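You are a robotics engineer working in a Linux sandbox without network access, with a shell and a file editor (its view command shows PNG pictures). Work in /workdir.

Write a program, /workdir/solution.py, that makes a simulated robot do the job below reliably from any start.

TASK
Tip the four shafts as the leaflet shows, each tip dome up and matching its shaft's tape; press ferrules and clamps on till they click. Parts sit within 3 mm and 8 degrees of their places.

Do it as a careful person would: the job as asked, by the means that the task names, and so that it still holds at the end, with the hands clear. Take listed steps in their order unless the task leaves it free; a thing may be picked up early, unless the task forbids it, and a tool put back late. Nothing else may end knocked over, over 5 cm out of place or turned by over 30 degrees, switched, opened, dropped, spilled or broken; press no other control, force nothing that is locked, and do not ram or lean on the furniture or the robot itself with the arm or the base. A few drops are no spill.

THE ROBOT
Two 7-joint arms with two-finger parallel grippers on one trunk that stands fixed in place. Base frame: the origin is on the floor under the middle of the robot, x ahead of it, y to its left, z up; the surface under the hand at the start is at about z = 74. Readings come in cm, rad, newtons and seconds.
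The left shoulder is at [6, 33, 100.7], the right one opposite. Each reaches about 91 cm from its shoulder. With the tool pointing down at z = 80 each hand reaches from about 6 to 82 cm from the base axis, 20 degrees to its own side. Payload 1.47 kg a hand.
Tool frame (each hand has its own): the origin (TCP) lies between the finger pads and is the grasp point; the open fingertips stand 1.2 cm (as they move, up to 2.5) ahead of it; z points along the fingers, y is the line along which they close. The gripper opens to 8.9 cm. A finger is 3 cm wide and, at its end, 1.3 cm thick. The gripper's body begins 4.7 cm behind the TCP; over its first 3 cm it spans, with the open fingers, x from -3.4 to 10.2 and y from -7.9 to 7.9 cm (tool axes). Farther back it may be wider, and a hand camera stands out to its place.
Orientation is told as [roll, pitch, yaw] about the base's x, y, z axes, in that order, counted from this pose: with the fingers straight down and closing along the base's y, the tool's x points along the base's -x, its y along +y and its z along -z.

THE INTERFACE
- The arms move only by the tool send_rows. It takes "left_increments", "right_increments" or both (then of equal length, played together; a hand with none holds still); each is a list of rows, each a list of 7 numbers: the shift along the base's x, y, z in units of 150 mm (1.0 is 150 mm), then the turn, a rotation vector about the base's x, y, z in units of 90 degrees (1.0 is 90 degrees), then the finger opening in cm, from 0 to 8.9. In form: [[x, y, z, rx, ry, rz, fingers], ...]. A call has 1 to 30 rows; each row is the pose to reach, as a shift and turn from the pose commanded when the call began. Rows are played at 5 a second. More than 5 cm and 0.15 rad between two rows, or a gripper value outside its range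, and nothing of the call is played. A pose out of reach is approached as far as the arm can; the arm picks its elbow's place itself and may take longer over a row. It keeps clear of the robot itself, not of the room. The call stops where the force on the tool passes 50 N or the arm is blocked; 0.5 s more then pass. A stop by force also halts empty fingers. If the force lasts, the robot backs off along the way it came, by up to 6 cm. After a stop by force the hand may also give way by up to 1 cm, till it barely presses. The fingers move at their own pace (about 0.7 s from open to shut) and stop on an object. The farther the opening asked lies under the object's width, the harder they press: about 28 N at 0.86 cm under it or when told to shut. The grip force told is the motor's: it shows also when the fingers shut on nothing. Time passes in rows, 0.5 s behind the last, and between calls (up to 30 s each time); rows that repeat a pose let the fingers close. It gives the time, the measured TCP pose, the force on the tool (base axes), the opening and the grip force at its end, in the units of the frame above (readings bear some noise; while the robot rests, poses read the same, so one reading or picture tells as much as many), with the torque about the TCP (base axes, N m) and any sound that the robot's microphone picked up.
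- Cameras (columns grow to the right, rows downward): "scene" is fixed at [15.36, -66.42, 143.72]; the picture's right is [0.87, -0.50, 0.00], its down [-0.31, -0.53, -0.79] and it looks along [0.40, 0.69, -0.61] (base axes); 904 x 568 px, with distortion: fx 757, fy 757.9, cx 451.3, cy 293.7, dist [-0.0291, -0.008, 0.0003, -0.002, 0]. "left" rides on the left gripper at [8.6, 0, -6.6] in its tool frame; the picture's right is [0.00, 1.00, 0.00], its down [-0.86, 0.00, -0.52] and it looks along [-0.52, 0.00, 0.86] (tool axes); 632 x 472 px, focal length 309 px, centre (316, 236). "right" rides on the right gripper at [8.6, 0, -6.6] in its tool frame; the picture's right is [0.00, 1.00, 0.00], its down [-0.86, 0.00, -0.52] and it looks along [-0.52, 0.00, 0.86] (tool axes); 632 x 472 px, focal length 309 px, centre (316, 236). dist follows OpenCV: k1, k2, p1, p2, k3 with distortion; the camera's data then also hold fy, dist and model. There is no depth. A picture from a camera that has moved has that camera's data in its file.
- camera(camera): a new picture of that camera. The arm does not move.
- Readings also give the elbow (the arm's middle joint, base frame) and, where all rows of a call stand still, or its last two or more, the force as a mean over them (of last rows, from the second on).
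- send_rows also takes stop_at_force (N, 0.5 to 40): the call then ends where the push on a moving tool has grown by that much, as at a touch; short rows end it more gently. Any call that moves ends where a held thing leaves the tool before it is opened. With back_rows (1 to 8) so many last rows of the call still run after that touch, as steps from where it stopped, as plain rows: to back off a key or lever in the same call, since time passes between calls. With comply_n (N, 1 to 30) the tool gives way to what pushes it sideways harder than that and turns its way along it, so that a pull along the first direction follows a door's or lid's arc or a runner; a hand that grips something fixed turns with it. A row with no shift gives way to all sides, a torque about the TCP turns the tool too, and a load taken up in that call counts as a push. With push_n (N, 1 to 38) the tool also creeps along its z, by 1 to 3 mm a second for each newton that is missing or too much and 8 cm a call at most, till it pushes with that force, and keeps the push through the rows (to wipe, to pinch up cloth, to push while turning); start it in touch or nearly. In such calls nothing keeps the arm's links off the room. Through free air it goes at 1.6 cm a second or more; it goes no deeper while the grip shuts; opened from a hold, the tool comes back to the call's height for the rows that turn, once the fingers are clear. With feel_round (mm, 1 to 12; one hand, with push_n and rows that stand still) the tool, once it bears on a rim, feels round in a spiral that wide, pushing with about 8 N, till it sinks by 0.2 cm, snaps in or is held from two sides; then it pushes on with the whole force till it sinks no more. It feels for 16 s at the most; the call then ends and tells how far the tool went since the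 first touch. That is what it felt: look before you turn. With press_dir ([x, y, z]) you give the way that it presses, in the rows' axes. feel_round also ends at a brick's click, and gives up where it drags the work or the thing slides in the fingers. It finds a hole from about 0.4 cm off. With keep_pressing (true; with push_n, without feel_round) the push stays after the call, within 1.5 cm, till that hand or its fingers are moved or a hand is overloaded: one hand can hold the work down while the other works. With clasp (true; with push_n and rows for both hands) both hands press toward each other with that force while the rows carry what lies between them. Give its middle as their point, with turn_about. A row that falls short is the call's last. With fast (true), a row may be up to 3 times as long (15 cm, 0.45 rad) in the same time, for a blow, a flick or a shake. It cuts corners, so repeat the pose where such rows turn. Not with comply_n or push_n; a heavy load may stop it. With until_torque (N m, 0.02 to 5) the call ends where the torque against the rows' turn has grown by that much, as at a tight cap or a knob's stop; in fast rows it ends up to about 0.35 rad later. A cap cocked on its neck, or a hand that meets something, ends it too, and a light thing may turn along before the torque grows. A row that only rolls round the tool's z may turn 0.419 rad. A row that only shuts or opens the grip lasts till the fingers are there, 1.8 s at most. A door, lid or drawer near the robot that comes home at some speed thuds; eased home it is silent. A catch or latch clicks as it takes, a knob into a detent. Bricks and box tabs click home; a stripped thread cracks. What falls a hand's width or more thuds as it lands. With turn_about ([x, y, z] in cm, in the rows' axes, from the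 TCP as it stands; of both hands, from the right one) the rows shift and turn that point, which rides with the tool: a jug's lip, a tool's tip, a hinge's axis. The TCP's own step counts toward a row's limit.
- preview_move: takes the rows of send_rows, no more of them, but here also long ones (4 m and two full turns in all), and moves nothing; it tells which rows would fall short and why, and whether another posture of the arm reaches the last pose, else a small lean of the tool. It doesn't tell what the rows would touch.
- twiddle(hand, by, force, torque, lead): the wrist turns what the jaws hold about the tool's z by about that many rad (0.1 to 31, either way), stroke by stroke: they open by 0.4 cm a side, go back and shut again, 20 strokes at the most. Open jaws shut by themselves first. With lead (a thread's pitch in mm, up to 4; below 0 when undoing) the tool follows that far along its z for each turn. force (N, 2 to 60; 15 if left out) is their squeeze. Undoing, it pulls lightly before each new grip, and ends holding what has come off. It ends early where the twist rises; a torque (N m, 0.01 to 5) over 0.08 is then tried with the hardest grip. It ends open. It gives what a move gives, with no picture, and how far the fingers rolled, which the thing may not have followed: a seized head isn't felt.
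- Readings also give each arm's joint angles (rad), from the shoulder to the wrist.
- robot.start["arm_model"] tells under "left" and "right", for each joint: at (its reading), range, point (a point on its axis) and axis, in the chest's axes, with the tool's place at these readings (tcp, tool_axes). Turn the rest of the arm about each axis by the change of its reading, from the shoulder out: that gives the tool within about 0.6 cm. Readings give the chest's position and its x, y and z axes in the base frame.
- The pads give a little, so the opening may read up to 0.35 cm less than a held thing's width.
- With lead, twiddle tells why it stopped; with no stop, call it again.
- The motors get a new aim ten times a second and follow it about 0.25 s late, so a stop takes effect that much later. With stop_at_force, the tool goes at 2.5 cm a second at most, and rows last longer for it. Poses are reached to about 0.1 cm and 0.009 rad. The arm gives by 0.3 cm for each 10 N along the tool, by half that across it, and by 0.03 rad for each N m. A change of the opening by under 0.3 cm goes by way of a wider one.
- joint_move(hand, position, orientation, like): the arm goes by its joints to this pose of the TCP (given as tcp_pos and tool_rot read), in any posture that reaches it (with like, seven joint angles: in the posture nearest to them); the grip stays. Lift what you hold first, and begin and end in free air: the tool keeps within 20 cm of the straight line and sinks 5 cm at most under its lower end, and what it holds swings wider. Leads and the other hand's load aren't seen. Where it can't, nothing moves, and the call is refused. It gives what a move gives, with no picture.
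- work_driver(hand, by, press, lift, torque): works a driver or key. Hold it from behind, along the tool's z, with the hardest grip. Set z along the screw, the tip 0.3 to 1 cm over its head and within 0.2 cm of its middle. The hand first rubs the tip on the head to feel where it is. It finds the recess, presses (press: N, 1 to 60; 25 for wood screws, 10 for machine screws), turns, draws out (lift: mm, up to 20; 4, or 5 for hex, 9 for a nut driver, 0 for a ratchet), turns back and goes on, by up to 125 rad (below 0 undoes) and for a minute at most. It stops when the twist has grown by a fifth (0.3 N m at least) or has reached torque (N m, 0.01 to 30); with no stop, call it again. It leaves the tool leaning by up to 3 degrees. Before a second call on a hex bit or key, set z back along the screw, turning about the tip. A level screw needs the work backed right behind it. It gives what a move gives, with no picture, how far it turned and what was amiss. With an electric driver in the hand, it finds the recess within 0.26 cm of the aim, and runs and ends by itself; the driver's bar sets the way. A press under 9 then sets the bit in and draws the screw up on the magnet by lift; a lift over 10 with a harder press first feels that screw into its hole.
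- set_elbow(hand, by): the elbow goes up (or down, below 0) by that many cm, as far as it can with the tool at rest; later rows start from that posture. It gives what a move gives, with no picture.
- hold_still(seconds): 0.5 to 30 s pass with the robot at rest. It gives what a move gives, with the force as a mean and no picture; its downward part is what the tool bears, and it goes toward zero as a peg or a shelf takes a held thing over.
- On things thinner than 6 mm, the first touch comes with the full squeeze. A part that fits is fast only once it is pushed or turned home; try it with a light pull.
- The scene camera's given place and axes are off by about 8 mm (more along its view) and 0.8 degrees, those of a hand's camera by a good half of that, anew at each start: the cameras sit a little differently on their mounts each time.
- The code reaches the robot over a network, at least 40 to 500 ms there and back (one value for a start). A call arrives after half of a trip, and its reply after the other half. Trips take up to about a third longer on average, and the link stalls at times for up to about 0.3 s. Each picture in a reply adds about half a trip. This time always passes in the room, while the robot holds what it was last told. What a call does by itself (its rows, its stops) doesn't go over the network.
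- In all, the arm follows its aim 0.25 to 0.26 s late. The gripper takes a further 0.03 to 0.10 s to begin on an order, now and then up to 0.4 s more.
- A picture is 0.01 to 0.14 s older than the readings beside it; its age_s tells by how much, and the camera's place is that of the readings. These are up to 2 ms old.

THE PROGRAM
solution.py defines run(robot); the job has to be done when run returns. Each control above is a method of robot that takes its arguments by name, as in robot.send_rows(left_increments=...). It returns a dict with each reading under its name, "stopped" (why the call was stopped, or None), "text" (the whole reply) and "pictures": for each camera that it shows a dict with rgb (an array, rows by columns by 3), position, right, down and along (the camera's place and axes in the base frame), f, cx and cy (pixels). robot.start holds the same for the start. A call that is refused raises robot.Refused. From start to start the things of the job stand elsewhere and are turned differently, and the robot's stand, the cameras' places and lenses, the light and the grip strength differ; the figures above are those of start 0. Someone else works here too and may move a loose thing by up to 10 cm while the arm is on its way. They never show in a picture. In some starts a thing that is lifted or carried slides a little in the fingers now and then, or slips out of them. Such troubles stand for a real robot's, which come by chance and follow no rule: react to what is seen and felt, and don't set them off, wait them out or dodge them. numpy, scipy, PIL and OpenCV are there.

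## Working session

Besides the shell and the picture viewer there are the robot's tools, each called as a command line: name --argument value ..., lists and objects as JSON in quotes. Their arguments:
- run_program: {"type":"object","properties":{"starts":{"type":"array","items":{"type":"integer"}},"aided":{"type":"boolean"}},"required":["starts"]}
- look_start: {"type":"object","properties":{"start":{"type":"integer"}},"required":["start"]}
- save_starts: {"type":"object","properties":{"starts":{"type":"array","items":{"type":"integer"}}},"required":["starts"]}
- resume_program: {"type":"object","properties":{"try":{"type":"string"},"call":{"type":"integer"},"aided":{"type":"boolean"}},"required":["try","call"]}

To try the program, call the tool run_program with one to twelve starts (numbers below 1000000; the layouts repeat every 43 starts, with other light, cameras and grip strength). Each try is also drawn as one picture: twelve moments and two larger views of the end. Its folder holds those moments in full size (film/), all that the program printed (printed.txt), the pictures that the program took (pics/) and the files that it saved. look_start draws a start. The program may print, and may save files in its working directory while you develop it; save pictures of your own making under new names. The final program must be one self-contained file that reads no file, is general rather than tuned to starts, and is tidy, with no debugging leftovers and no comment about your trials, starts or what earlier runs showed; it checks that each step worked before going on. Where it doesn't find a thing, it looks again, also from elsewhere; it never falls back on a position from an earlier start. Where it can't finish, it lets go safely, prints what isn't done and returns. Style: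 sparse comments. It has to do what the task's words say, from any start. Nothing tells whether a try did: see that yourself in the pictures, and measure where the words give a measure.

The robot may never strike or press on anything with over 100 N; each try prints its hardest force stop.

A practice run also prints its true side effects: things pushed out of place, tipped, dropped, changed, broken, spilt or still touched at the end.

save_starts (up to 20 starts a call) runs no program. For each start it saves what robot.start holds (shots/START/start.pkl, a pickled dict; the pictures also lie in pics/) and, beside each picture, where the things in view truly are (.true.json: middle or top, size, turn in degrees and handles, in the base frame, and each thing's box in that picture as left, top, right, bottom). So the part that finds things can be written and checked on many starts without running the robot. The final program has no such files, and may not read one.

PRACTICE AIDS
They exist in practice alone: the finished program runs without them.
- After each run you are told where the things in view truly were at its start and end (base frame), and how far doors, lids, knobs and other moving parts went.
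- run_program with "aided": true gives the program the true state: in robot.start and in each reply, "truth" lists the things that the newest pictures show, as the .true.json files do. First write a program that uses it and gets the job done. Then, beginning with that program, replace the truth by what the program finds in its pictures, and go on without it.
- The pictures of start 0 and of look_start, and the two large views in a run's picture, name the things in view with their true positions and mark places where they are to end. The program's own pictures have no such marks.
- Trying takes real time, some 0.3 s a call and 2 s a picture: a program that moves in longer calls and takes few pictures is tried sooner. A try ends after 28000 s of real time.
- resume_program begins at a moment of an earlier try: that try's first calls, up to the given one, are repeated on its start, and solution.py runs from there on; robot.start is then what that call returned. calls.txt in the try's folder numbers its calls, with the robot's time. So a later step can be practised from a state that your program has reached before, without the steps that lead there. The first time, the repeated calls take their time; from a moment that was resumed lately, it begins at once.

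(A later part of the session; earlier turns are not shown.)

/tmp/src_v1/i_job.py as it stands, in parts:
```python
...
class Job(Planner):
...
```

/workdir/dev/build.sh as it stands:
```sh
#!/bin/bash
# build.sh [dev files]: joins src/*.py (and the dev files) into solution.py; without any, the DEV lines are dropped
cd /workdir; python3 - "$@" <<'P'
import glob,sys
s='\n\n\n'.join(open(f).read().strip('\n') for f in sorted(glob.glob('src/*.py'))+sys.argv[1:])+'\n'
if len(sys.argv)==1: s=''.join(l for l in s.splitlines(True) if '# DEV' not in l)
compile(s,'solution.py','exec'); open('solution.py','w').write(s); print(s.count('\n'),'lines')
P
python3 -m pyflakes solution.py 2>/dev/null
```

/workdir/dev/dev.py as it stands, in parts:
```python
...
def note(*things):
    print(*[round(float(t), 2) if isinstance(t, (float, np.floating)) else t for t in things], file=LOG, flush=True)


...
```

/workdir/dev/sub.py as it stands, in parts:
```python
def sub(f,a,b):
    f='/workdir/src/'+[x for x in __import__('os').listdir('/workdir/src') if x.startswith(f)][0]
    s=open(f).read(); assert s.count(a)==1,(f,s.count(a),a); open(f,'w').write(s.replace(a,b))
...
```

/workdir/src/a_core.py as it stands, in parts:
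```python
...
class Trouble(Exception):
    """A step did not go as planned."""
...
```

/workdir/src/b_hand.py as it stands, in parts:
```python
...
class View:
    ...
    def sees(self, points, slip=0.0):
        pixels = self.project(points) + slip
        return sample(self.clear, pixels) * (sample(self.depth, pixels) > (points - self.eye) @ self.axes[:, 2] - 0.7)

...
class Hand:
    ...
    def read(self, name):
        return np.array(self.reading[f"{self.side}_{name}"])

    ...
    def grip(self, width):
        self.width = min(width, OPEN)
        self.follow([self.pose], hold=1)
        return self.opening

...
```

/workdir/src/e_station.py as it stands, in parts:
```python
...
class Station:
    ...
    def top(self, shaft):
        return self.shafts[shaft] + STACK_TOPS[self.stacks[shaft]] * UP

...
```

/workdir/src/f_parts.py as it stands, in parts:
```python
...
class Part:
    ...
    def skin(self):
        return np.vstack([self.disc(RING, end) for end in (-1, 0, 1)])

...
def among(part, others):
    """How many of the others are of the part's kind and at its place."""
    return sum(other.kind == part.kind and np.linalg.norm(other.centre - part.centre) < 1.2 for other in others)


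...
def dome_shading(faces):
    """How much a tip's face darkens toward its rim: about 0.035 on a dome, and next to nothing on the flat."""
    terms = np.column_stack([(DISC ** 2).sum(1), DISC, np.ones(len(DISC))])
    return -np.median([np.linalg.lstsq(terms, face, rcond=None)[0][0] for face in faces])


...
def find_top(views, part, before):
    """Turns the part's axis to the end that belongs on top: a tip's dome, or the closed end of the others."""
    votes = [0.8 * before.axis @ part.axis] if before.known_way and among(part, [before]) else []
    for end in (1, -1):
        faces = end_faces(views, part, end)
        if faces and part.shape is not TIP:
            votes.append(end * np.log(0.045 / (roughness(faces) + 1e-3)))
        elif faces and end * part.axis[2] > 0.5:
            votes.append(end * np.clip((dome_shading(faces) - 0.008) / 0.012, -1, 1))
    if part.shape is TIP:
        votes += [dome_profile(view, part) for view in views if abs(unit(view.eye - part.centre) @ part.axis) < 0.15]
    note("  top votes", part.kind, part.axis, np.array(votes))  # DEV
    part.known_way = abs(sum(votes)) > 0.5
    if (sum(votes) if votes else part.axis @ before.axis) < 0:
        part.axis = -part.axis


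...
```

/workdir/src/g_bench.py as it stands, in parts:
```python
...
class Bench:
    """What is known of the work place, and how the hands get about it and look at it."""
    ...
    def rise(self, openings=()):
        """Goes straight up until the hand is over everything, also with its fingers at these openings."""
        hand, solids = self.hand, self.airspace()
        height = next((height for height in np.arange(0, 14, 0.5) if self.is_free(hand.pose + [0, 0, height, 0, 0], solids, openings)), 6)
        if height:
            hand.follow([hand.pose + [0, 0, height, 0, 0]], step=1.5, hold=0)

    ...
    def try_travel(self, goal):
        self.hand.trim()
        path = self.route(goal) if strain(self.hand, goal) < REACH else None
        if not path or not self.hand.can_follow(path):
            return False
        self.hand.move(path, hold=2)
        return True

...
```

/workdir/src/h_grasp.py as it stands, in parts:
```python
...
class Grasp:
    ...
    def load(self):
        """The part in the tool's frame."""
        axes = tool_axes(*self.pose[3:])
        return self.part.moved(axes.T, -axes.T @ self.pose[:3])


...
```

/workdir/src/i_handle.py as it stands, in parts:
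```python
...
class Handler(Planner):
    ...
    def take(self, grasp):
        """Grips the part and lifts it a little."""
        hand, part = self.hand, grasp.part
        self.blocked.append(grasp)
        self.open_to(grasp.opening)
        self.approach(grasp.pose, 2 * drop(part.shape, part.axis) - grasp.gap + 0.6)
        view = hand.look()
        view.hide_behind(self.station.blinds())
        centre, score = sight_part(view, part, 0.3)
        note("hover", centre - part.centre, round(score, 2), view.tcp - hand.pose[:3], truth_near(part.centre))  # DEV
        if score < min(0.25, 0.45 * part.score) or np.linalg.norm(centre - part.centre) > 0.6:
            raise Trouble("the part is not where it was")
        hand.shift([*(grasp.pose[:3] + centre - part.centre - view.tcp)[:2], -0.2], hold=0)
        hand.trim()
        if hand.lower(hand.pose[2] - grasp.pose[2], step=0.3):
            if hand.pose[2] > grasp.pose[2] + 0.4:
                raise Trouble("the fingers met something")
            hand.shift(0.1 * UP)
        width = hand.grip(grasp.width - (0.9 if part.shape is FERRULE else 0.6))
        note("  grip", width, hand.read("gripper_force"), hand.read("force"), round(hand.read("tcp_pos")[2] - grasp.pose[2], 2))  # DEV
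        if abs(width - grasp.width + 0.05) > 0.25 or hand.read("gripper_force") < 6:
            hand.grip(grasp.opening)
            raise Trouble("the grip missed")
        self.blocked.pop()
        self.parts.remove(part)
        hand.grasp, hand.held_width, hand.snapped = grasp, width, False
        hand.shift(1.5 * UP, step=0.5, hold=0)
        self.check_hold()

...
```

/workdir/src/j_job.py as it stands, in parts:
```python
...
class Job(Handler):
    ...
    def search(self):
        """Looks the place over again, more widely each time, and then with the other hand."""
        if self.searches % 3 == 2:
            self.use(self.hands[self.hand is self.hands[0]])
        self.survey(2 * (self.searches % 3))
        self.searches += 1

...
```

View /tmp/a.png

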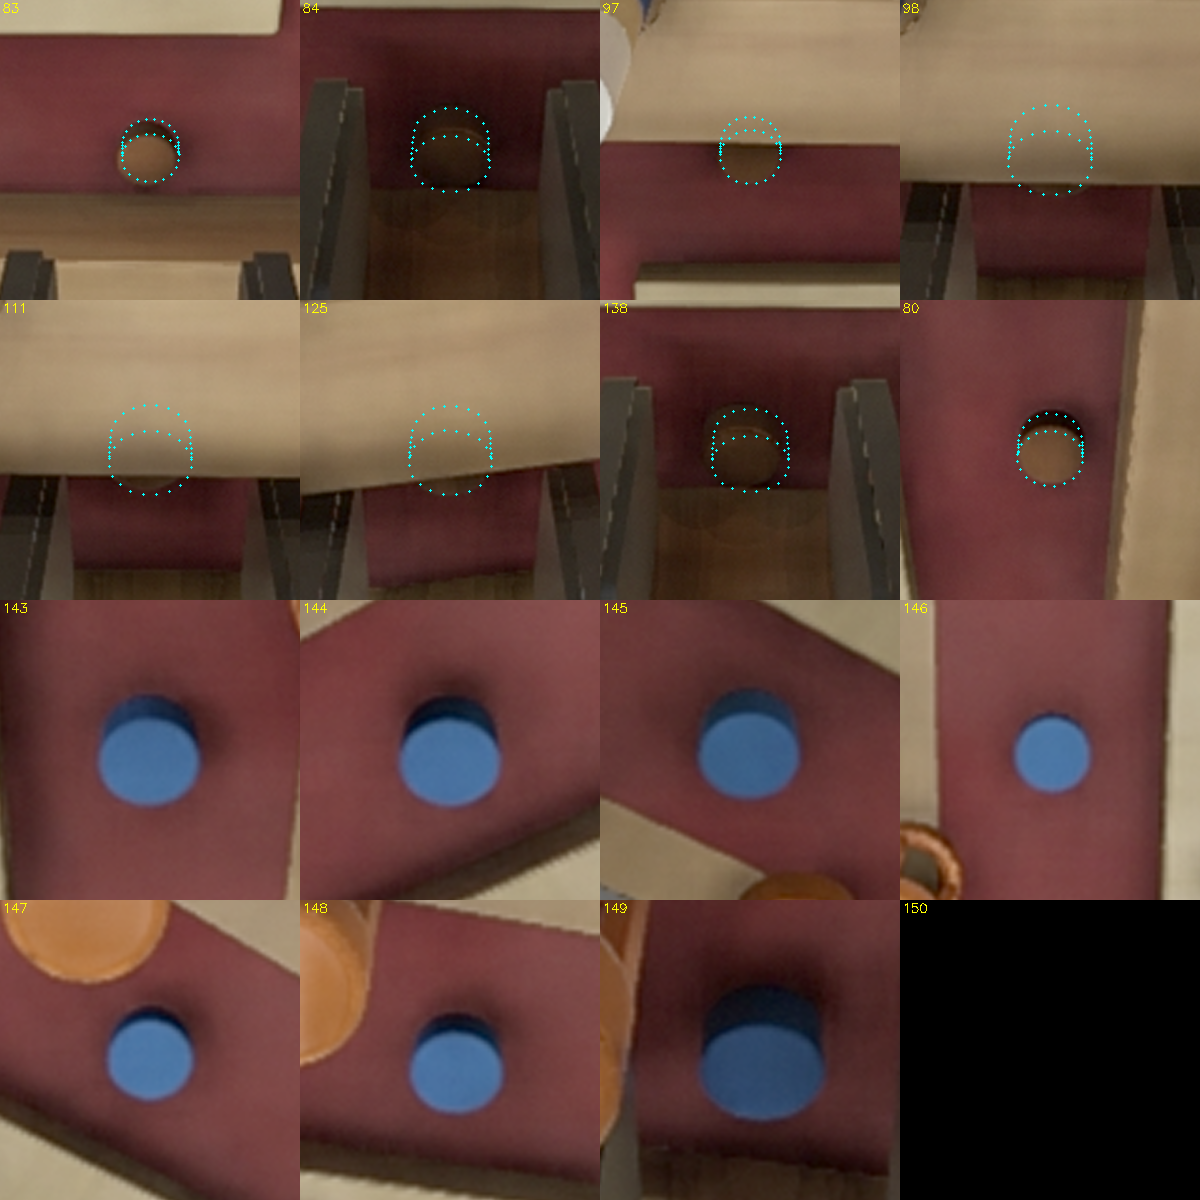

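```bash
cd /workdir; cat dev/sub.py; for d in runs/01[6-9]* runs/02*; do grep -A1 "top votes \(blue\|brown\|green\|black\)" $d/log.txt | grep -v '^--' | paste - - | python3 -c "
import sys,re
for l in sys.stdin:
    m=re.search(r'top votes (\w+) \[(.*?)\] \[(.*?)\]\s+inspect (\d) \w+ \[(.*?)\] \[(.*?)\] (\d+) (\S+) (\w+) <(\w+) \[(.*?)\] (\d+)>',l)
    if m and (int(m[12])<10 or int(m[12])>170):
        z=float(m[5].split()[2]); az=float(m[2].split()[2]); v=[float(x) for x in m[3].split()]
        if v: print(m[1],m[12],round(v[-1]*(1 if az>0 else -1),2),round((z-74.34+.3)%1-.3,2),len(v))
"; done | sort | awk '{k=$1" "$2; a[k]=a[k]" "$3"/"$4} END{for(k in a) print k":"a[k]}' | cut -c1-900
```

```text
def sub(f,a,b):
    f='/workdir/src/'+[x for x in __import__('os').listdir('/workdir/src') if x.startswith(f)][0]
    s=open(f).read(); assert s.count(a)==1,(f,s.count(a),a); open(f,'w').write(s.replace(a,b))
def cut(f,a,b,new):
    "replaces from the start of a up to the start of b"
    f='/workdir/src/'+[x for x in __import__('os').listdir('/workdir/src') if x.startswith(f)][0]
    s=open(f).read(); assert s.count(a)==1,(f,a); i=s.index(a); j=s.index(b,i+1) if b else len(s); open(f,'w').write(s[:i]+new+s[j:])
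black 180: -0.71/-0.17 -0.92/0.04 -1.0/-0.11 -1.0/-0.15 -1.0/-0.16 -1.0/-0.16 0.04/0.11 0.09/-0.08 0.16/-0.21
black 0: 1.0/-0.01 1.0/-0.02 1.0/-0.04 1.0/-0.07 1.0/-0.07 1.0/-0.07 1.0/0.0 1.0/0.0 1.0/0.01 1.0/0.02 1.0/0.06 1.0/0.06 1.0/0.07 3.24/-0.02 5.13/-0.02 5.14/-0.02
brown 0: 0.86/0.06 1.0/-0.02 1.0/-0.02 1.0/-0.02 1.0/-0.03 1.0/-0.03 1.0/-0.05 1.0/-0.06 1.0/-0.07 1.0/-0.1 1.0/0.0 1.0/0.01 1.0/0.01 1.0/0.02 1.0/0.03 1.0/0.08 1.0/0.1 1.0/0.11 2.57/-0.02 2.99/0.01 3.5/-0.03 4.14/0.11
green 180: -0.02/-0.17 -0.55/0.12 -0.57/-0.11 -0.85/-0.13 -1.0/-0.11 -1.0/-0.11 -1.0/-0.22
green 0: -0.3/0.03 0.1/0.0 0.16/-0.04 0.99/0.06 1.0/-0.01 1.0/-0.02 1.0/-0.02 1.0/-0.02 1.0/-0.07 1.0/0.01 1.0/0.03 1.0/0.04 1.0/0.07 1.0/0.08 1.28/0.01 1.97/-0.24 2.16/0.03
blue 180: -0.3/-0.21 -0.41/-0.14 -0.49/-0.23 -0.65/-0.2 -0.84/-0.09 0.28/0.21 0.33/0.08 0.36/0.16 0.47/-0.28 0.51/-0.25 0.51/-0.26
blue 0: 0.89/-0.06 0.96/0.08 1.0/-0.03 1.0/-0.05 1.0/-0.08 1.0/-0.09 1.0/0.0 1.0/0.01 1.0/0.01 1.0/0.02 1.0/0.11 1.2/-0.01 1.76/0.01 1.95/-0.06 2.77/0.01
brown 180: -0.15/0.16 -0.66/-0.07 -0.7/-0.19 -0.95/-0.13 -1.0/-0.12 -1.0/-0.22 -1.14/0.09
```

```bash
cd /workdir; cat > /tmp/e.py <<'E'
exec(open('/workdir/dev/sub.py').read())
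sub('f_','np.clip((dome_shading(faces) - 0.008) / 0.012, -1, 1)','np.clip((dome_shading(faces) - 0.012) / 0.01, -1, 1)')
sub('i_','''        self.blocked.append(grasp)
''','''        found_again = among(part, [failed.part for failed in self.blocked])
        self.blocked.append(grasp)
''')
sub('i_','''> 0.6:
            raise Trouble("the part is not where it was")
''','''> 0.6:
            if not found_again and view.sees(part.skin()).mean() > 0.5:
                raise Trouble("the part is not where it was")
            centre = part.centre
''')
E
python3 /tmp/e.py; dev/build.sh dev/dev.py; cat dev/spoil.py; ls shots | tr '\n' ' '
```

```text
1940 lines
SPOIL = set(TIP_COLOURS)
_find_top, _check_dome = find_top, Job.check_dome


def true_tilt(kind):
    for k in KEPT[::-1]:
        for t in k["truth"] or []:
            if t["name"] == kind + " cue tip":
                return t["tilt"]


def find_top(views, part, before):
    _find_top(views, part, before)
    if part.kind in SPOIL:
        if abs(part.axis[2]) > 0.5:
            part.axis = part.axis * np.sign(part.axis[2]) * (1 if true_tilt(part.kind) > 90 else -1)
        elif part.axis @ before.axis < 0:
            part.axis = -part.axis
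        note("  spoiled", part.axis)
        part.known_way = True


def check_dome(self, shaft):
    _check_dome(self, shaft)
    SPOIL.discard(self.station.tapes[shaft])


Job.check_dome = check_dome
0 1 10 11 12 13 14 15 16 17 18 19 2 20 21 22 23 24 25 26 27 28 29 3 4 5 6 7 8 9 
```

```bash
cd /workdir; cat > dev/faults.py <<'E'
FAULTS = dict(drops={(0, 1), (1, 0), (1, 3), (2, 1)}, blind=3, window=1)
_fit, _stock, _shows = Job.fit, Bench.take_stock, shows_tip_in_clamp


def fit(self, shaft):
    hand, key = self.hand, (self.station.stacks[shaft], shaft)
    if key in FAULTS["drops"]:
        FAULTS["drops"].discard(key)
        self.rise()
        goal = hand.pose.copy()
        goal[:2] += np.random.default_rng(int(hand.reading["t"] * 10)).uniform(0.2, 1.0) * (self.station.top(shaft) - goal[:3])[:2]
        goal[2] = self.station.table + 13 + 3 * (key[0] == 2)
        self.try_travel(goal)
        width = hand.width
        hand.grip(width + 1.5)
        hand.grip(width)
        note("FAULT drop", hand.pose)
    return _fit(self, shaft)


def take_stock(self, pictures):
    _stock(self, pictures)
    if FAULTS["blind"] and not any(self.station.stacks[k] < 2 for k in range(4)) and self.station.stacks[3] == 2 and self.station.stacks[0] == 3:
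        FAULTS["blind"] -= 1
        self.parts = []
        note("FAULT blind")


def shows_tip_in_clamp(view, foot):
    shown = _shows(view, foot)
    if FAULTS["window"]:
        FAULTS["window"] -= 1
        note("FAULT window")
        return False
    return shown


Job.fit, Bench.take_stock = fit, take_stock
E
sed -i 's/ and self.station.stacks\[3\] == 2 and self.station.stacks\[0\] == 3/ and (1, 0) not in FAULTS["drops"] and (2, 1) not in FAULTS["drops"]/' dev/faults.py
dev/build.sh dev/dev.py dev/faults.py
```

```text
1980 lines
```

run_program --starts '[10,22,24]' --aided true

```text
start 10: the program ran to its end; ended at 3956 s after 1861 calls; force stops 0; side effects: none; picture: runs/024_start10/film.png
truly, at the start (base frame, cm): blue cue tip middle [41.7, -15.4, 74.4], turned -79.0 degrees; brown cue tip middle [34.0, 0.0, 75.4], turned -169.0 degrees; green cue tip middle [31.5, -14.2, 74.4], turned 45.0 degrees; black cue tip middle [26.2, 0.8, 74.4], turned 102.0 degrees; white ferrule middle [37.1, -5.1, 75.9], turned 47.0 degrees; orange tip clamp middle [36.8, -14.3, 76.3], turned -12.0 degrees; white ferrule middle [26.5, 8.5, 74.9], turned -39.0 degrees; orange tip clamp middle [45.2, 4.9, 76.3], turned -147.0 degrees; white ferrule middle [42.8, -2.2, 75.9], turned -132.0 degrees; orange tip clamp middle [34.3, 14.4, 76.3], turned 170.0 degrees; white ferrule middle [44.6, -6.2, 74.6], turned 90.0 degrees; orange tip clamp middle [28.4, 14.1, 76.3], turned 115.0 degrees; red arrow inlay middle [37.3, -23.5, 75.3], turned -86.0 degrees; brass thumb nut middle [41.3, 24.5, 74.7], turned -90.0 degrees; black rubber wheel middle [49.3, 24.5, 74.5], turned -90.0 degrees; black rubber wheel middle [45.3, 19.3, 74.5], turned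 -90.0 degrees
truly, at the end (base frame, cm): black cue tip middle [49.3, -10.5, 82.2], turned 109.0 degrees; orange tip clamp middle [59.1, -1.2, 75.1], turned 61.0 degrees; orange tip clamp middle [49.3, -3.5, 81.3], turned -126.0 degrees; white ferrule middle [49.3, -10.5, 80.9], turned 30.0 degrees; orange tip clamp middle [49.3, 3.5, 81.3], turned 170.0 degrees; orange tip clamp middle [49.3, 10.5, 81.3], turned -65.0 degrees; purple diamond inlay middle [32.8, -46.9, 75.3], turned 100.0 degrees; black bar inlay middle [32.8, -52.1, 75.3], turned -1.0 degrees; black dot inlay middle [32.8, -41.7, 75.3], turned 87.0 degrees; red dot inlay middle [37.3, -49.5, 75.3], turned 82.0 degrees; teal bar inlay middle [37.3, -44.3, 75.3], turned 3.0 degrees; teal bar inlay middle [37.3, -39.1, 75.3], turned -10.0 degrees; teal lozenge inlay middle [32.8, -36.5, 75.3], turned -82.0 degrees; felt-topped inlay board middle [35.1, -36.5, 74.3], turned -90.0 degrees; red dot inlay middle [37.3, -33.9, 75.3], turned 91.0 degrees; black dot inlay middle [32.8, -31.3, 75.3], turned 86.0 degrees
Going on after trouble: the part slipped out
Going on after trouble: the part slipped out
Going on after trouble: the grip missed
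Going on after trouble: the grip missed
Going on after trouble: the part slipped out
Going on after trouble: there is no tip under the clamp
Going on after trouble: the part slipped out
Going on after trouble: the tip is not in its place
Not done: the shaft with the black tape lacks its black tip, clamp

start 22: the program ran to its end; ended at 6274 s after 3381 calls; force stops 0; side effects: none; picture: runs/024_start22/film.png
truly, at the start (base frame, cm): blue cue tip middle [26.3, 23.8, 74.4], turned -172.0 degrees; brown cue tip middle [40.2, -3.7, 74.4], turned -28.0 degrees; green cue tip middle [30.7, 22.0, 74.4], turned -70.0 degrees; black cue tip middle [35.0, 6.8, 75.4], turned -36.0 degrees; white ferrule middle [35.4, 11.4, 75.9], turned -117.0 degrees; orange tip clamp middle [26.4, 4.7, 75.0], turned -90.0 degrees; white ferrule middle [36.9, 0.3, 75.9], turned -34.0 degrees; orange tip clamp middle [26.4, 9.0, 76.3], turned -81.0 degrees; white ferrule middle [32.9, 16.1, 75.9], turned -167.0 degrees; orange tip clamp middle [42.4, 24.1, 76.3], turned 98.0 degrees; white ferrule middle [26.0, 14.3, 74.9], turned 116.0 degrees; orange tip clamp middle [32.6, -5.3, 76.3], turned 52.0 degrees; plywood rest frame middle [45.3, 47.7, 76.0], turned -90.0 degrees; black rubber wheel middle [49.3, 34.5, 74.5], turned -90.0 degrees; red axle cap middle [59.3, 40.3, 74.5], turned -90.0 degrees; red axle cap middle [59.3, 45.5, 74.5], turned -90.0 degrees
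truly, at the end (base frame, cm): blue cue tip middle [49.2, 20.5, 82.1], turned 78.0 degrees; brown cue tip middle [49.3, 13.5, 82.1], turned -123.0 degrees; green cue tip middle [49.3, 6.5, 82.1], turned -162.0 degrees; black cue tip middle [36.6, 10.1, 75.4], turned -170.0 degrees; white ferrule middle [49.3, 20.5, 80.8], turned 165.0 degrees; white ferrule middle [34.1, 9.5, 75.7], turned -154.0 degrees; orange tip clamp middle [49.3, 13.5, 81.3], turned 79.0 degrees; white ferrule middle [49.3, 6.5, 80.8], turned -8.0 degrees; orange tip clamp middle [49.3, 6.5, 81.3], turned -80.0 degrees; white ferrule middle [49.3, 13.5, 80.8], turned -34.0 degrees; orange tip clamp middle [49.3, 20.5, 81.3], turned 133.0 degrees; black bar inlay middle [32.8, -42.1, 75.3], turned -1.0 degrees; red dot inlay middle [37.3, -39.5, 75.3], turned 82.0 degrees; purple diamond inlay middle [32.8, -36.9, 75.3], turned 100.0 degrees; brass thumb nut middle [33.3, 34.5, 74.7], turned -90.0 degrees; teal bar inlay middle [37.3, -34.3, 75.3], turned 3.0 degrees
Going on after trouble: the part is not where it was
Going on after trouble: the part slipped out
Going on after trouble: the part slipped out
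Going on after trouble: the part slipped out
Going on after trouble: the part slipped out
Going on after trouble: there is no tip under the clamp
Going on after trouble: the tip did not meet the ferrule
Going on after trouble: the tip did not meet the ferrule
Going on after trouble: the tip did not meet the ferrule
Going on after trouble: the tip did not meet the ferrule
Going on after trouble: the tip did not meet the ferrule
Going on after trouble: the tip did not meet the ferrule
Going on after trouble: the tip did not meet the ferrule
Going on after trouble: the tip does not sit in the middle
Going on after trouble: the tip did not meet the ferrule
Going on after trouble: the tip did not meet the ferrule
Going on after trouble: the tip did not meet the ferrule
Going on after trouble: the tip did not meet the ferrule
Going on after trouble: the tip did not meet the ferrule
Going on after trouble: the tip did not meet the ferrule
Going on after trouble: the tip did not meet the ferrule
Going on after trouble: the tip does not sit in the middle
Going on after trouble: the tip does not sit in the middle
Going on after trouble: the tip did not meet the ferrule
Going on after trouble: the fingers met something
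Going on after trouble: the fingers met something
Going on after trouble: the fingers met something
Going on after trouble: the fingers met something
Going on after trouble: the tip does not sit in the middle
Going on after trouble: the tip did not meet the ferrule
Going on after trouble: the part slipped out
Not done: the shaft with the black tape lacks its black tip, clamp

start 24: the program ran to its end; ended at 3074 s after 1694 calls; force stops 0; side effects: none; picture: runs/024_start24/film.png
truly, at the start (base frame, cm): blue cue tip middle [35.7, 11.1, 74.4], turned -153.0 degrees; brown cue tip middle [39.3, 8.5, 74.4], turned -42.0 degrees; green cue tip middle [29.5, 0.5, 75.4], turned -143.0 degrees; black cue tip middle [31.2, -9.4, 75.4], turned 45.0 degrees; white ferrule middle [31.9, 10.1, 74.9], turned 43.0 degrees; orange tip clamp middle [23.4, 10.3, 76.3], turned 154.0 degrees; white ferrule middle [22.3, -10.2, 74.9], turned -8.0 degrees; orange tip clamp middle [33.2, -19.1, 76.3], turned -40.0 degrees; white ferrule middle [29.0, -20.8, 74.9], turned 144.0 degrees; orange tip clamp middle [22.4, -26.6, 76.3], turned 156.0 degrees; white ferrule middle [38.1, -20.2, 74.9], turned -3.0 degrees; orange tip clamp middle [39.7, -2.1, 76.7], turned 43.0 degrees; red arrow inlay middle [32.3, -28.5, 75.3], turned -86.0 degrees; red arrow inlay middle [32.3, -33.7, 75.3], turned -101.0 degrees; black bar inlay middle [27.8, -25.9, 75.3], turned -6.0 degrees; purple diamond inlay middle [27.8, -31.1, 75.3], turned 96.0 degrees
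truly, at the end (base frame, cm): blue cue tip middle [44.3, 5.5, 82.1], turned 31.0 degrees; brown cue tip middle [44.4, -1.5, 82.1], turned -40.0 degrees; green cue tip middle [44.3, -8.5, 82.1], turned 65.0 degrees; black cue tip middle [44.4, -15.5, 82.1], turned 41.0 degrees; white ferrule middle [44.3, -8.5, 80.8], turned 122.0 degrees; orange tip clamp middle [44.3, -1.5, 81.3], turned -27.0 degrees; white ferrule middle [44.3, 5.5, 80.8], turned -103.0 degrees; orange tip clamp middle [44.3, 5.5, 81.3], turned -89.0 degrees; white ferrule middle [44.3, -1.5, 80.8], turned -70.0 degrees; orange tip clamp middle [22.4, -26.6, 76.3], turned 156.0 degrees; white ferrule middle [44.3, -15.5, 80.8], turned 76.0 degrees; orange tip clamp middle [44.3, -8.5, 81.3], turned -49.0 degrees; teal bar inlay middle [32.3, -49.3, 75.3], turned 3.0 degrees; black dot inlay middle [27.8, -46.7, 75.3], turned 87.0 degrees; teal bar inlay middle [32.3, -44.1, 75.3], turned -10.0 degrees; purple diamond inlay middle [27.8, -51.9, 75.3], turned 100.0 degrees
Going on after trouble: the part slipped out
Going on after trouble: the part slipped out
Going on after trouble: the part slipped out
Going on after trouble: there is no tip under the clamp
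Going on after trouble: the part slipped out
Not done: the shaft with the black tape lacks its black tip, clamp
```

```bash
cd /workdir; for s in 24 10 22; do echo "#### $s"; awk '/FAULT window/{f=1} f' runs/024_start$s/log.txt | grep -v "\[pic\|^   [a-z]\|  shafts\|  intruder\|  colour\|top votes" | head -48 | cut -c1-190; done
```

```text
#### 24
FAULT window
TROUBLE there is no tip under the clamp
===== 2 0 1755.3
stock ['black', 'green', 'brown', 'blue'] 11.4 [29.12 -4.98 74.   -0.17] 4 missing ['black', 'clamp'] 
inspect 3 clamp [ 44.1  -15.58  81.27] [-0.01 -0.    1.  ] 0 0.51 True <orange [44.3, -15.5, 81.3] 0>
plan move False 0.02 [ 44.1  -15.58  84.97   0.     0.  ] [0.  0.  3.7] gap 3.5 0 [31.63 -5.01 81.    0.    0.  ] [31.63 -5.01 77.3 ] [0. 0. 1.]
hover [-0.11 -0.03  0.  ] 0.43 [-0.25 -0.13  0.  ] <orange [44.3, -15.5, 81.3] 0>
  grip 2.1 16.1 [ 1.1 -0.4  0.6] 0.09
  rows {} 1841.2 [ 44.41 -15.38  86.66] [0.2 0.3 0.6] ['heard: pop']
  rows {'stop_at_force': 4} 1849.2 [31.84 -4.94 80.97] [-1.1 -1.1  0.5] [' row 9 : asked']
  set down True [ 0.02  0.   -0.03  0.    0.  ]
===== 2 0 1854.0
stock ['black', 'green', 'brown', 'blue'] 11.4 [29.12 -5.01 74.   -0.2 ] 0 missing ['black', 'clamp'] 
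===== 2 0 1876.4
stock ['black', 'green', 'brown', 'blue'] 11.4 [29.18 -5.02 74.   -0.1 ] 0 missing ['black'] 
===== 2 0 1927.8
stock ['black', 'green', 'brown', 'blue'] 11.4 [29.45 -4.93 74.   -0.25] 0 missing ['black'] 
===== 2 0 1989.0
stock ['black', 'green', 'brown', 'blue'] 11.4 [29.37 -4.98 74.   -0.15] 3 missing ['black', 'clamp'] 
===== 2 0 2040.9
  preview [ 28.26 -31.91  88.25 -90.   -45.  ] right hand would fall short: row 2 (row 2: the arm would meet the robot's body; short by 15.2 cm and 0.244 rad; another posture of the arm reac
stock ['black', 'green', 'brown', 'blue'] 11.4 [29.44 -4.9  74.   -0.2 ] 10 missing ['black', 'clamp'] 
===== 2 0 2092.9
stock ['black', 'green', 'brown', 'blue'] 11.4 [29.22 -5.04 74.   -0.11] 4 missing ['black'] 
===== 2 0 2153.1
stock ['black', 'green', 'brown', 'blue'] 11.4 [29.16 -5.   74.   -0.14] 0 missing ['black'] 
===== 2 0 2201.9
stock ['black', 'green', 'brown', 'blue'] 11.4 [29.21 -5.03 74.   -0.16] 6 missing ['black', 'clamp'] 
===== 2 0 2253.4
stock ['black', 'green', 'brown', 'blue'] 11.4 [29.45 -4.94 74.   -0.09] 3 missing ['black', 'clamp'] 
===== 2 1 2314.3
inspect 3 clamp [31.79 -4.97 77.22] [-0.01 -0.01  1.  ] 1 0.53 True <orange [31.7, -5.0, 77.3] 0>
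plan 0.0 [  31.79   -4.97   80.5  -180.      0.  ] [0.  0.  3.2] 3.56
hover [ 0.03 -0.02  0.  ] 0.45 [ 0.06  0.02 -0.11] <orange [31.7, -5.0, 77.3] 0>
  grip 2.05 15.7 [0.2 0.2 0.6] 0.14
  rows {} 2379.8 [38.72 -7.12 90.04] [-0.2 -0.4  0.2] ['heard: thud']
FAULT drop [  38.86   -7.01   90.   -180.      0.  ]
TROUBLE the part slipped out
===== 2 1 2388.3
stock ['black', 'green', 'brown', 'blue'] 11.4 [29.37 -4.92 74.   -0.22] 1 missing ['black'] 
inspect 3 clamp [43.79 -4.53 82.25] [-0.32  0.83 -0.45] 117 0.29 True <brown [44.4, -1.5, 82.1] 0>
inspect 4 clamp [41.99 -2.21 79.31] [-0.62  0.26 -0.74] 138 0.36 False <white [44.3, -1.5, 80.8] 0>
inspect 5 clamp [39.19 -1.59 77.97] [ 1.   -0.05 -0.01] 91 0.39 False <orange [39.7, -1.8, 76.4] 38>
plan move True 0.73 [  40.78   -1.67   80.2  -182.84   25.  ] [-0.5  0.   2.7] gap 0.4 -83.85 [ 32.16  -6.99  79.23 -75.   -58.85] [31.63 -5.01 77.3 ] [0. 0. 1.]
hover [-0.04  0.03  0.  ] 0.2 [ 0.1   0.07 -0.05] <orange [39.7, -1.8, 76.4] 38>
  grip 2.16 16.6 [-0.1  0.2  0.3] -0.04
  set down False [-0.02  0.01 -0.6   0.    0.  ]
===== 2 1 2514.5
#### 10
FAULT window
TROUBLE there is no tip under the clamp
===== 2 0 2474.8
stock ['black', 'green', 'brown', 'blue'] 11.4 [34.14 -0.12 74.   -0.32] 3 missing ['black'] 
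inspect 3 clamp [ 49.06 -10.61  81.32] [-0.  0.  1.] 0 0.53 True <orange [49.3, -10.5, 81.3] 0>
plan move False 0.02 [ 49.06 -10.61  85.01   0.     0.  ] [0.  0.  3.7] gap 3.5 0 [36.57  5.36 81.    0.    0.  ] [36.57  5.36 77.3 ] [0. 0. 1.]
hover [-0.02  0.11  0.  ] 0.46 [-0.17 -0.    0.05] <orange [49.3, -10.5, 81.3] 0>
  grip 2.06 21.9 [ 1.  -2.9 -0.3] 0.13
  rows {} 2579.3 [ 49.25 -10.42  86.47] [-0.2 -0.1 -1.3] ['heard: pop']
  rows {} 2582.9 [36.61  5.43 86.89] [ 0.   0.4 -0.6] ['heard: pop']
  rows {'stop_at_force': 4} 2588.4 [36.47  5.31 81.07] [-0.1 -0.5  0.2] [' row 7 : asked']
  set down True [0.01 0.01 0.07 0.   0.  ]
===== 2 0 2594.8
stock ['black', 'green', 'brown', 'blue'] 11.4 [34.19 -0.07 74.   -0.36] 0 missing ['black'] 
===== 2 0 2626.4
stock ['black', 'green', 'brown', 'blue'] 11.4 [34.2  -0.11 74.   -0.38] 13 missing ['black'] 
===== 2 0 2685.9
stock ['black', 'green', 'brown', 'blue'] 11.4 [34.45 -0.09 74.   -0.32] 0 missing ['black'] 
===== 2 0 2755.3
stock ['black', 'green', 'brown', 'blue'] 11.4 [34.39 -0.03 74.   -0.36] 9 missing ['black'] 
===== 2 0 2814.9
untwist 10 [ 2.06  0.   -1.08  2.29  0.21  0.68 -0.73]
stock ['black', 'green', 'brown', 'blue'] 11.4 [34.42 -0.02 74.   -0.27] 4 missing ['black'] 
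===== 2 0 2882.7
stock ['black', 'green', 'brown', 'blue'] 11.4 [34.25 -0.1  74.   -0.29] 0 missing ['black'] 
===== 2 0 2950.6
stock ['black', 'green', 'brown', 'blue'] 11.4 [34.16 -0.08 74.   -0.37] 4 missing ['black'] 
===== 2 0 3006.2
stock ['black', 'green', 'brown', 'blue'] 11.4 [34.19 -0.05 74.   -0.3 ] 0 missing ['black'] 
===== 2 0 3065.1
stock ['black', 'green', 'brown', 'blue'] 11.4 [34.44 -0.03 74.   -0.14] 0 missing ['black'] 
===== 2 1 3134.9
inspect 3 clamp [36.58 -0.04 77.25] [-0.  0.  1.] 0 0.55 True <orange [36.5, -0.1, 77.3] 0>
plan 0.0 [  36.58   -0.04   80.5  -180.      0.  ] [0.  0.  3.2] 3.56
hover [ 0.12 -0.05  0.  ] 0.44 [0.1  0.   0.03] <orange [36.5, -0.1, 77.3] 0>
  grip 2.08 19.3 [-0.2  0.2 -1.1] 0.17
FAULT drop [  41.91   -1.53   90.   -180.      0.  ]
TROUBLE the part slipped out
===== 2 1 3215.1
stock ['black', 'green', 'brown', 'blue'] 11.4 [34.41 -0.03 74.   -0.33] 6 missing ['black'] 
inspect 3 clamp [50.72 -2.32 84.18] [ 0.77 -0.01 -0.64] 130 0.3 True <green [49.3, -3.5, 82.1] 0>
inspect 4 clamp [50.67 -2.31 84.17] [ 0.77 -0.01 -0.64] 130 0.29 True <green [49.3, -3.5, 82.1] 0>
inspect 5 clamp [51.41 -0.39 84.61] [ 0.53  0.84 -0.08] 94 0.28 True <green [49.3, -3.5, 82.1] 0>
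===== 2 1 3309.5
inspect 3 clamp [36.57  5.36 77.21] [-0.  0.  1.] 0 0.53 True <orange [36.6, 5.3, 77.3] 0>
plan 0.02 [  36.57    5.36   80.5  -200.      0.  ] [0.  0.  3.2] 3.56
hover [ 0.08 -0.02  0.  ] 0.47 [-0.01  0.1  -0.06] <orange [36.6, 5.3, 77.3] 0>
  grip 2.09 17.1 [ 0.   0.  -0.8] 0.1
#### 22
FAULT window
TROUBLE there is no tip under the clamp
===== 2 0 2433.0
stock ['black', 'green', 'brown', 'blue'] 11.4 [34.6  10.21 74.    0.45] 0 missing ['black'] 
inspect 3 clamp [49.26 -0.35 81.42] [-0. -0.  1.] 0 0.53 True <orange [49.3, -0.5, 81.3] 0>
plan move False 0.01 [49.26 -0.35 85.12  0.    0.  ] [0.  0.  3.7] gap 3.5 0 [36.59 10.12 81.    0.    0.  ] [36.59 10.12 77.3 ] [0. 0. 1.]
hover [0.03 0.01 0.  ] 0.45 [ 0.04  0.15 -0.01] <orange [49.3, -0.5, 81.3] 0>
  grip 2.07 17.1 [ 0.2 -1.1  0.3] 0.09
  rows {} 2525.4 [49.33 -0.41 86.58] [ 1.6 -2.  -0.8] ['heard: pop']
  rows {} 2528.4 [36.43  9.99 87.07] [0.5 0.  0.6] ['heard: pop']
  rows {'stop_at_force': 4} 2531.4 [36.51 10.23 82.33] [ 0.   0.4 -0.4] [' row 11 : asked']
  set down True [ 0.   -0.02  1.33  0.    0.  ]
  rows {'stop_at_force': 4} 2538.9 [36.48 15.55 81.1 ] [0.3 0.2 0.2] [' row 7 : asked']
  set down True [ 0.12 -0.14  0.1   0.    0.  ]
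===== 2 0 2544.3
stock ['black', 'green', 'brown', 'blue'] 11.4 [34.6  10.15 74.    0.42] 0 missing [] 
===== 2 0 2568.8
inspect 3 black [36.33 10.36 76.58] [ 0.01 -0.01  1.  ] 1 0.78 True <black [36.4, 10.2, 76.7] 1>
plan 0.0 [ 36.33  10.36  78.99 180.     0.  ] [0.   0.   2.41] 2.85
hover [0.04 0.04 0.  ] 0.67 [-0.11  0.23  0.07] <black [36.4, 10.2, 76.7] 1>
  grip 1.33 15.7 [ 0.8 -0.5  0.4] -0.03
  load black [-0.06  0.    0.06  0.15] 0.52
aim [-0.02 -0.15 -1.27] [49.29 -0.52 84.5 ] <black [49.3, -0.4, 83.4] 1> [49.31 -0.21 83.32]
  load black [-0.06  0.01  0.05  0.08] 0.52
aim [-0.11 -0.08 -0.71] [49.17 -0.6  84.49] <black [49.4, -0.5, 82.9] 1> [49.57 -0.28 82.72]
TROUBLE the tip did not meet the ferrule
===== 2 0 2648.5
  rows {'stop_at_force': 4} 2657.0 [36.6  10.23 78.92] [-0.3  0.4  1.4] [' row 11 : asked']
  set down True [0.03 0.03 1.17 0.   0.  ]
  rows {'stop_at_force': 4} 2665.7 [36.51  4.72 77.75] [-0.1  0.6  0.3] [' row 8 : asked']
  set down True [-0.21 -0.13  0.    0.    0.  ]
untwist 10 [-1.07 -0.16  1.82  2.41  0.24  0.71 -0.21]
stock ['black', 'green', 'brown', 'blue'] 11.4 [34.56 10.17 74.    0.36] 3 missing [] 
inspect 3 black [36.59  4.86 75.41] [ 0. -0.  1.] 0 0.79 True <black [36.6, 4.7, 75.4] 0>
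plan 0.22 [36.59  4.86 77.75 90.    0.  ] [0.   0.   2.41] 2.85
hover [-0.08 -0.2   0.  ] 0.65 [-0.19 -0.06 -0.2 ] <black [36.6, 4.7, 75.4] 0>
  grip 1.33 15.3 [-0.5  0.1  0.3] 0.03
  load black [-0.33  0.    0.01 -0.07] 0.54
aim [-0.27 -0.18 -1.34] [49.05 -0.55 84.44] <black [49.5, -0.3, 83.6] 0> [49.53 -0.13 83.32]
  load black [-0.33  0.    0.   -0.06] 0.52
aim [ 0.03 -0.01 -0.75] [49.07 -0.56 84.38] <black [49.2, -0.5, 83.0] 0> [49.2  -0.43 82.85]
TROUBLE the tip did not meet the ferrule
===== 2 0 2781.2
  rows {'stop_at_force': 4} 2789.9 [36.62 10.27 78.89] [ 0.2 -0.3  0.5] [' row 11 : asked']
  set down True [-0.02  0.01  1.14  0.    0.  ]
  rows {'stop_at_force': 4} 2801.1 [36.51  4.76 77.65] [0.5 0.7 0.2] [' row 9 : asked']
  set down True [-0.08  0.14 -0.1   0.    0.  ]
stock ['black', 'green', 'brown', 'blue'] 11.4 [34.55 10.19 74.    0.38] 0 missing [] 
```

View /workdir/runs/024_start24/film.png

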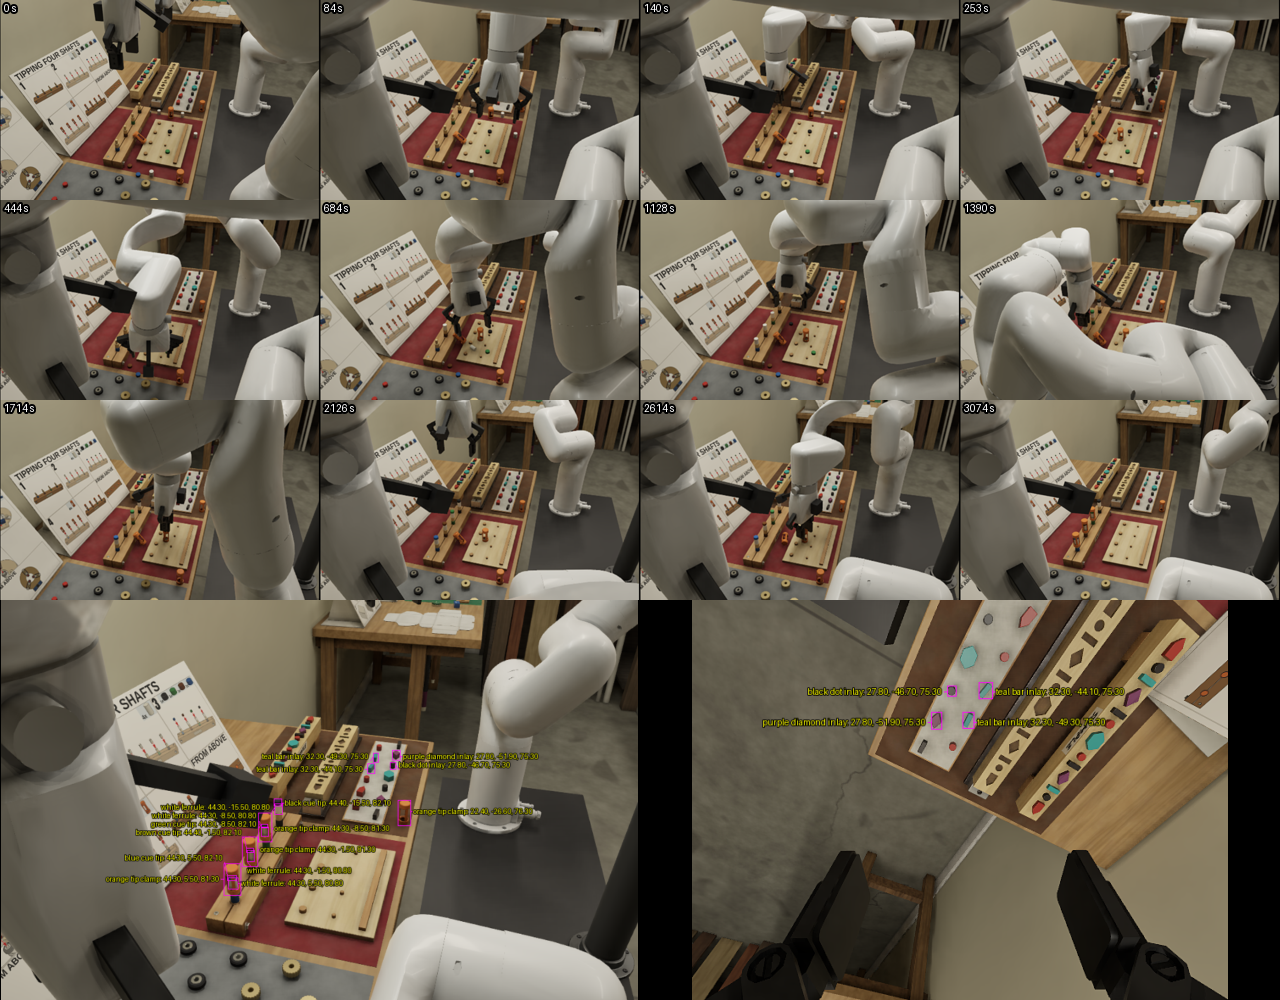

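```bash
cd /workdir; grep -n "^stock\|^   clamp\|^ready\|FAULT\|TROUB" runs/024_start24/log.txt | cut -c1-150 | awk '/stock|ready|FAULT|TROUB/{printf "\n%s", $0; next} /-2[4-9]\./{printf "  || %s",$0}' | sed "s/\['black', 'green', 'brown', 'blue'\]//" | cut -c1-200; echo; python3 - <<'E'
import json,glob
import numpy as np
for s in range(30):
    T={}
    for f in glob.glob(f'/workdir/shots/{s}/pics/*.true.json'):
        d=json.load(open(f)); d=d['things'] if isinstance(d,dict) else d
        for t in d:
            if t['name'].endswith(('cue tip','ferrule','tip clamp')): T[(t['name'],tuple(t.get('centre') or t.get('middle')))]=t
    P=np.array([k[1] for k in T]); print(s,len(P),P[:,0].min(),P[:,0].max(),P[:,1].min(),P[:,1].max(),end=' | ')
E
```

```text
15:ready right [-0.04 -0.05 -0.63 -0.23 -0.4   0.43] [1.13 1.12 1.15] 8 [44.33 -5.04 74.  ] 0.47 [31.26 -5.03 74.   -0.16]
16:stock  11.4 [31.26 -5.04 74.   -0.16] 3 missing []   || 33:   clamp [ 22.3  -26.61  76.25] 176 0.56?   || 35:   clamp [ 22.35 -26.67  76.25] 2 0.56?   || 36:   clamp [ 22.37 -26.65  76.31] 3 0.55? 
100:stock  11.4 [31.3  -5.01 74.   -0.1 ] 0 missing ['clamp']   || 113:   clamp [ 22.3  -26.61  76.36] 6 0.59?   || 115:   clamp [ 22.49 -26.55  76.1 ] 180 0.57? 
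135:FAULT drop [40.15 -8.85 87.    0.    0.  ]
136:TROUBLE the part slipped out
146:stock  11.4 [31.31 -4.99 74.   -0.13] 5 missing ['clamp']   || 159:   clamp [ 22.52 -26.49  76.12] 180 0.57?   || 161:   clamp [ 22.5  -26.5   76.23] 0 0.56?   || 162:   clamp [ 22.5  -26.5   76.2
209:ready left [-0.16  0.22  0.32 -0.18 -0.05  0.07] [1.13 1.15 1.26] 8 [44.33 -5.04 74.  ] 0.47 [31.05 -5.03 74.   -0.13]
210:stock  11.4 [31.05 -5.04 74.   -0.13] 0 missing []   || 222:   clamp [ 22.11 -26.59  76.43] 177 0.52? 
336:FAULT drop [ 39.23 -13.19  87.   100.     0.  ]
337:TROUBLE the part slipped out
347:stock  11.4 [31.08 -5.04 74.   -0.13] 7 missing ['clamp']   || 356:   clamp [ 22.07 -26.73  76.56] 2 0.52? 
382:stock  11.4 [31.   -5.   74.   -0.17] 0 missing ['clamp']   || 391:   clamp [ 22.1  -26.54  76.45] 177 0.53? 
423:stock  11.4 [29.18 -5.   74.   -0.2 ] 0 missing []   || 433:   clamp [ 22.22 -26.53  76.46] 177 0.52? 
551:FAULT drop [39.28  8.43 87.   90.    0.  ]
552:TROUBLE the part slipped out
562:stock  11.4 [29.16 -5.02 74.   -0.17] 4 missing ['clamp']   || 568:   clamp [ 22.18 -26.57  76.49] 176 0.50?
590:stock  11.4 [29.13 -5.   74.   -0.13] 4 missing ['clamp'] 
663:FAULT window
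664:TROUBLE there is no tip under the clamp
674:stock  11.4 [29.12 -4.98 74.   -0.17] 4 missing ['black', 'clamp']   || 679:   clamp [ 22.16 -26.54  76.45] 177 0.52? 
705:stock  11.4 [29.12 -5.01 74.   -0.2 ] 0 missing ['black', 'clamp']   || 710:   clamp [ 22.13 -26.63  76.44] 177 0.51? 
721:stock  11.4 [29.18 -5.02 74.   -0.1 ] 0 missing ['black']   || 725:   clamp [ 21.37 -26.33  75.18] 167 0.53   || 731:   clamp [ 22.47 -26.79  77.22] 178 0.53?   || 733:   clamp [ 21.98 -26.53  75.
743:stock  11.4 [29.45 -4.93 74.   -0.25] 0 missing ['black']   || 750:   clamp [ 22.32 -26.48  76.27] 4 0.56?   || 752:   clamp [ 22.31 -26.49  76.13] 176 0.61? 
763:stock  11.4 [29.37 -4.98 74.   -0.15] 3 missing ['black', 'clamp']   || 769:   clamp [ 22.34 -26.6   76.24] 175 0.56?   || 770:   clamp [ 22.33 -26.65  76.25] 3 0.55? 
782:stock  11.4 [29.44 -4.9  74.   -0.2 ] 10 missing ['black', 'clamp']   || 790:   clamp [ 22.47 -26.54  76.22] 179 0.56?   || 791:   clamp [ 22.93 -26.65  77.11] 9 0.52?   || 792:   clamp [ 22.38 -2
803:stock  11.4 [29.22 -5.04 74.   -0.11] 4 missing ['black']   || 812:   clamp [ 22.09 -26.64  76.29] 4 0.56?   || 814:   clamp [ 22.09 -26.65  76.36] 6 0.60?
824:stock  11.4 [29.16 -5.   74.   -0.14] 0 missing ['black']   || 830:   clamp [ 22.22 -26.66  76.65] 179 0.53? 
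841:stock  11.4 [29.21 -5.03 74.   -0.16] 6 missing ['black', 'clamp']   || 849:   clamp [ 22.13 -26.66  76.44] 4 0.56?   || 850:   clamp [ 22.17 -26.7   76.44] 177 0.57?
860:stock  11.4 [29.45 -4.94 74.   -0.09] 3 missing ['black', 'clamp']   || 867:   clamp [ 22.43 -26.48  76.14] 177 0.56?   || 869:   clamp [ 22.45 -26.54  76.26] 175 0.60? 
885:FAULT drop [  38.86   -7.01   90.   -180.      0.  ]
886:TROUBLE the part slipped out
896:stock  11.4 [29.37 -4.92 74.   -0.22] 1 missing ['black']   || 902:   clamp [ 22.26 -26.6   76.31] 7 0.57?   || 905:   clamp [ 22.37 -26.59  76.28] 4 0.56?
1069:stock  11.4 [29.39 -4.95 74.   -0.21] 7 missing ['black', 'clamp']   || 1073:   clamp [ 22.28 -26.5   76.41] 7 0.55?   || 1074:   clamp [ 22.34 -26.48  76.23] 176 0.55? 

0 12 31.2 50.3 -16.2 16.2 | 1 12 22.4 49.2 -5.5 23.9 | 2 12 25.9 45.5 -4.7 24.7 | 3 12 31.7 59.7 -14.5 15.7 | 4 12 31.8 50.2 -15.2 15.0 | 5 12 22.0 50.5 -15.9 15.2 | 6 12 22.6 51.9 -11.0 20.7 | 7 12 21.8 39.7 -15.3 14.8 | 8 12 25.9 45.1 -20.9 10.9 | 9 12 20.5 49.9 -25.3 5.3 | 10 12 26.2 45.2 -15.4 14.4 | 11 12 21.4 38.9 -15.4 14.3 | 12 12 26.3 56.6 -24.7 4.5 | 13 12 41.4 69.6 -15.1 14.5 | 14 12 26.0 53.6 -18.8 11.1 | 15 12 26.7 55.7 -10.4 19.0 | 16 12 26.0 56.3 -19.7 9.8 | 17 12 40.7 60.5 -5.0 25.2 | 18 12 23.4 39.8 -15.8 15.1 | 19 12 26.2 45.1 -10.1 20.5 | 20 12 21.3 39.3 -14.5 13.9 | 21 12 21.9 50.7 -10.4 20.2 | 22 12 26.0 42.4 -5.3 24.1 | 23 12 26.0 44.9 -15.1 15.7 | 24 12 22.3 39.7 -26.6 11.1 | 25 12 30.8 49.4 -24.0 6.0 | 26 12 21.3 39.8 -15.2 14.5 | 27 12 21.6 39.7 -15.0 14.6 | 28 12 20.8 38.1 -14.5 15.7 | 29 12 25.7 42.8 -15.0 15.6 | 
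```

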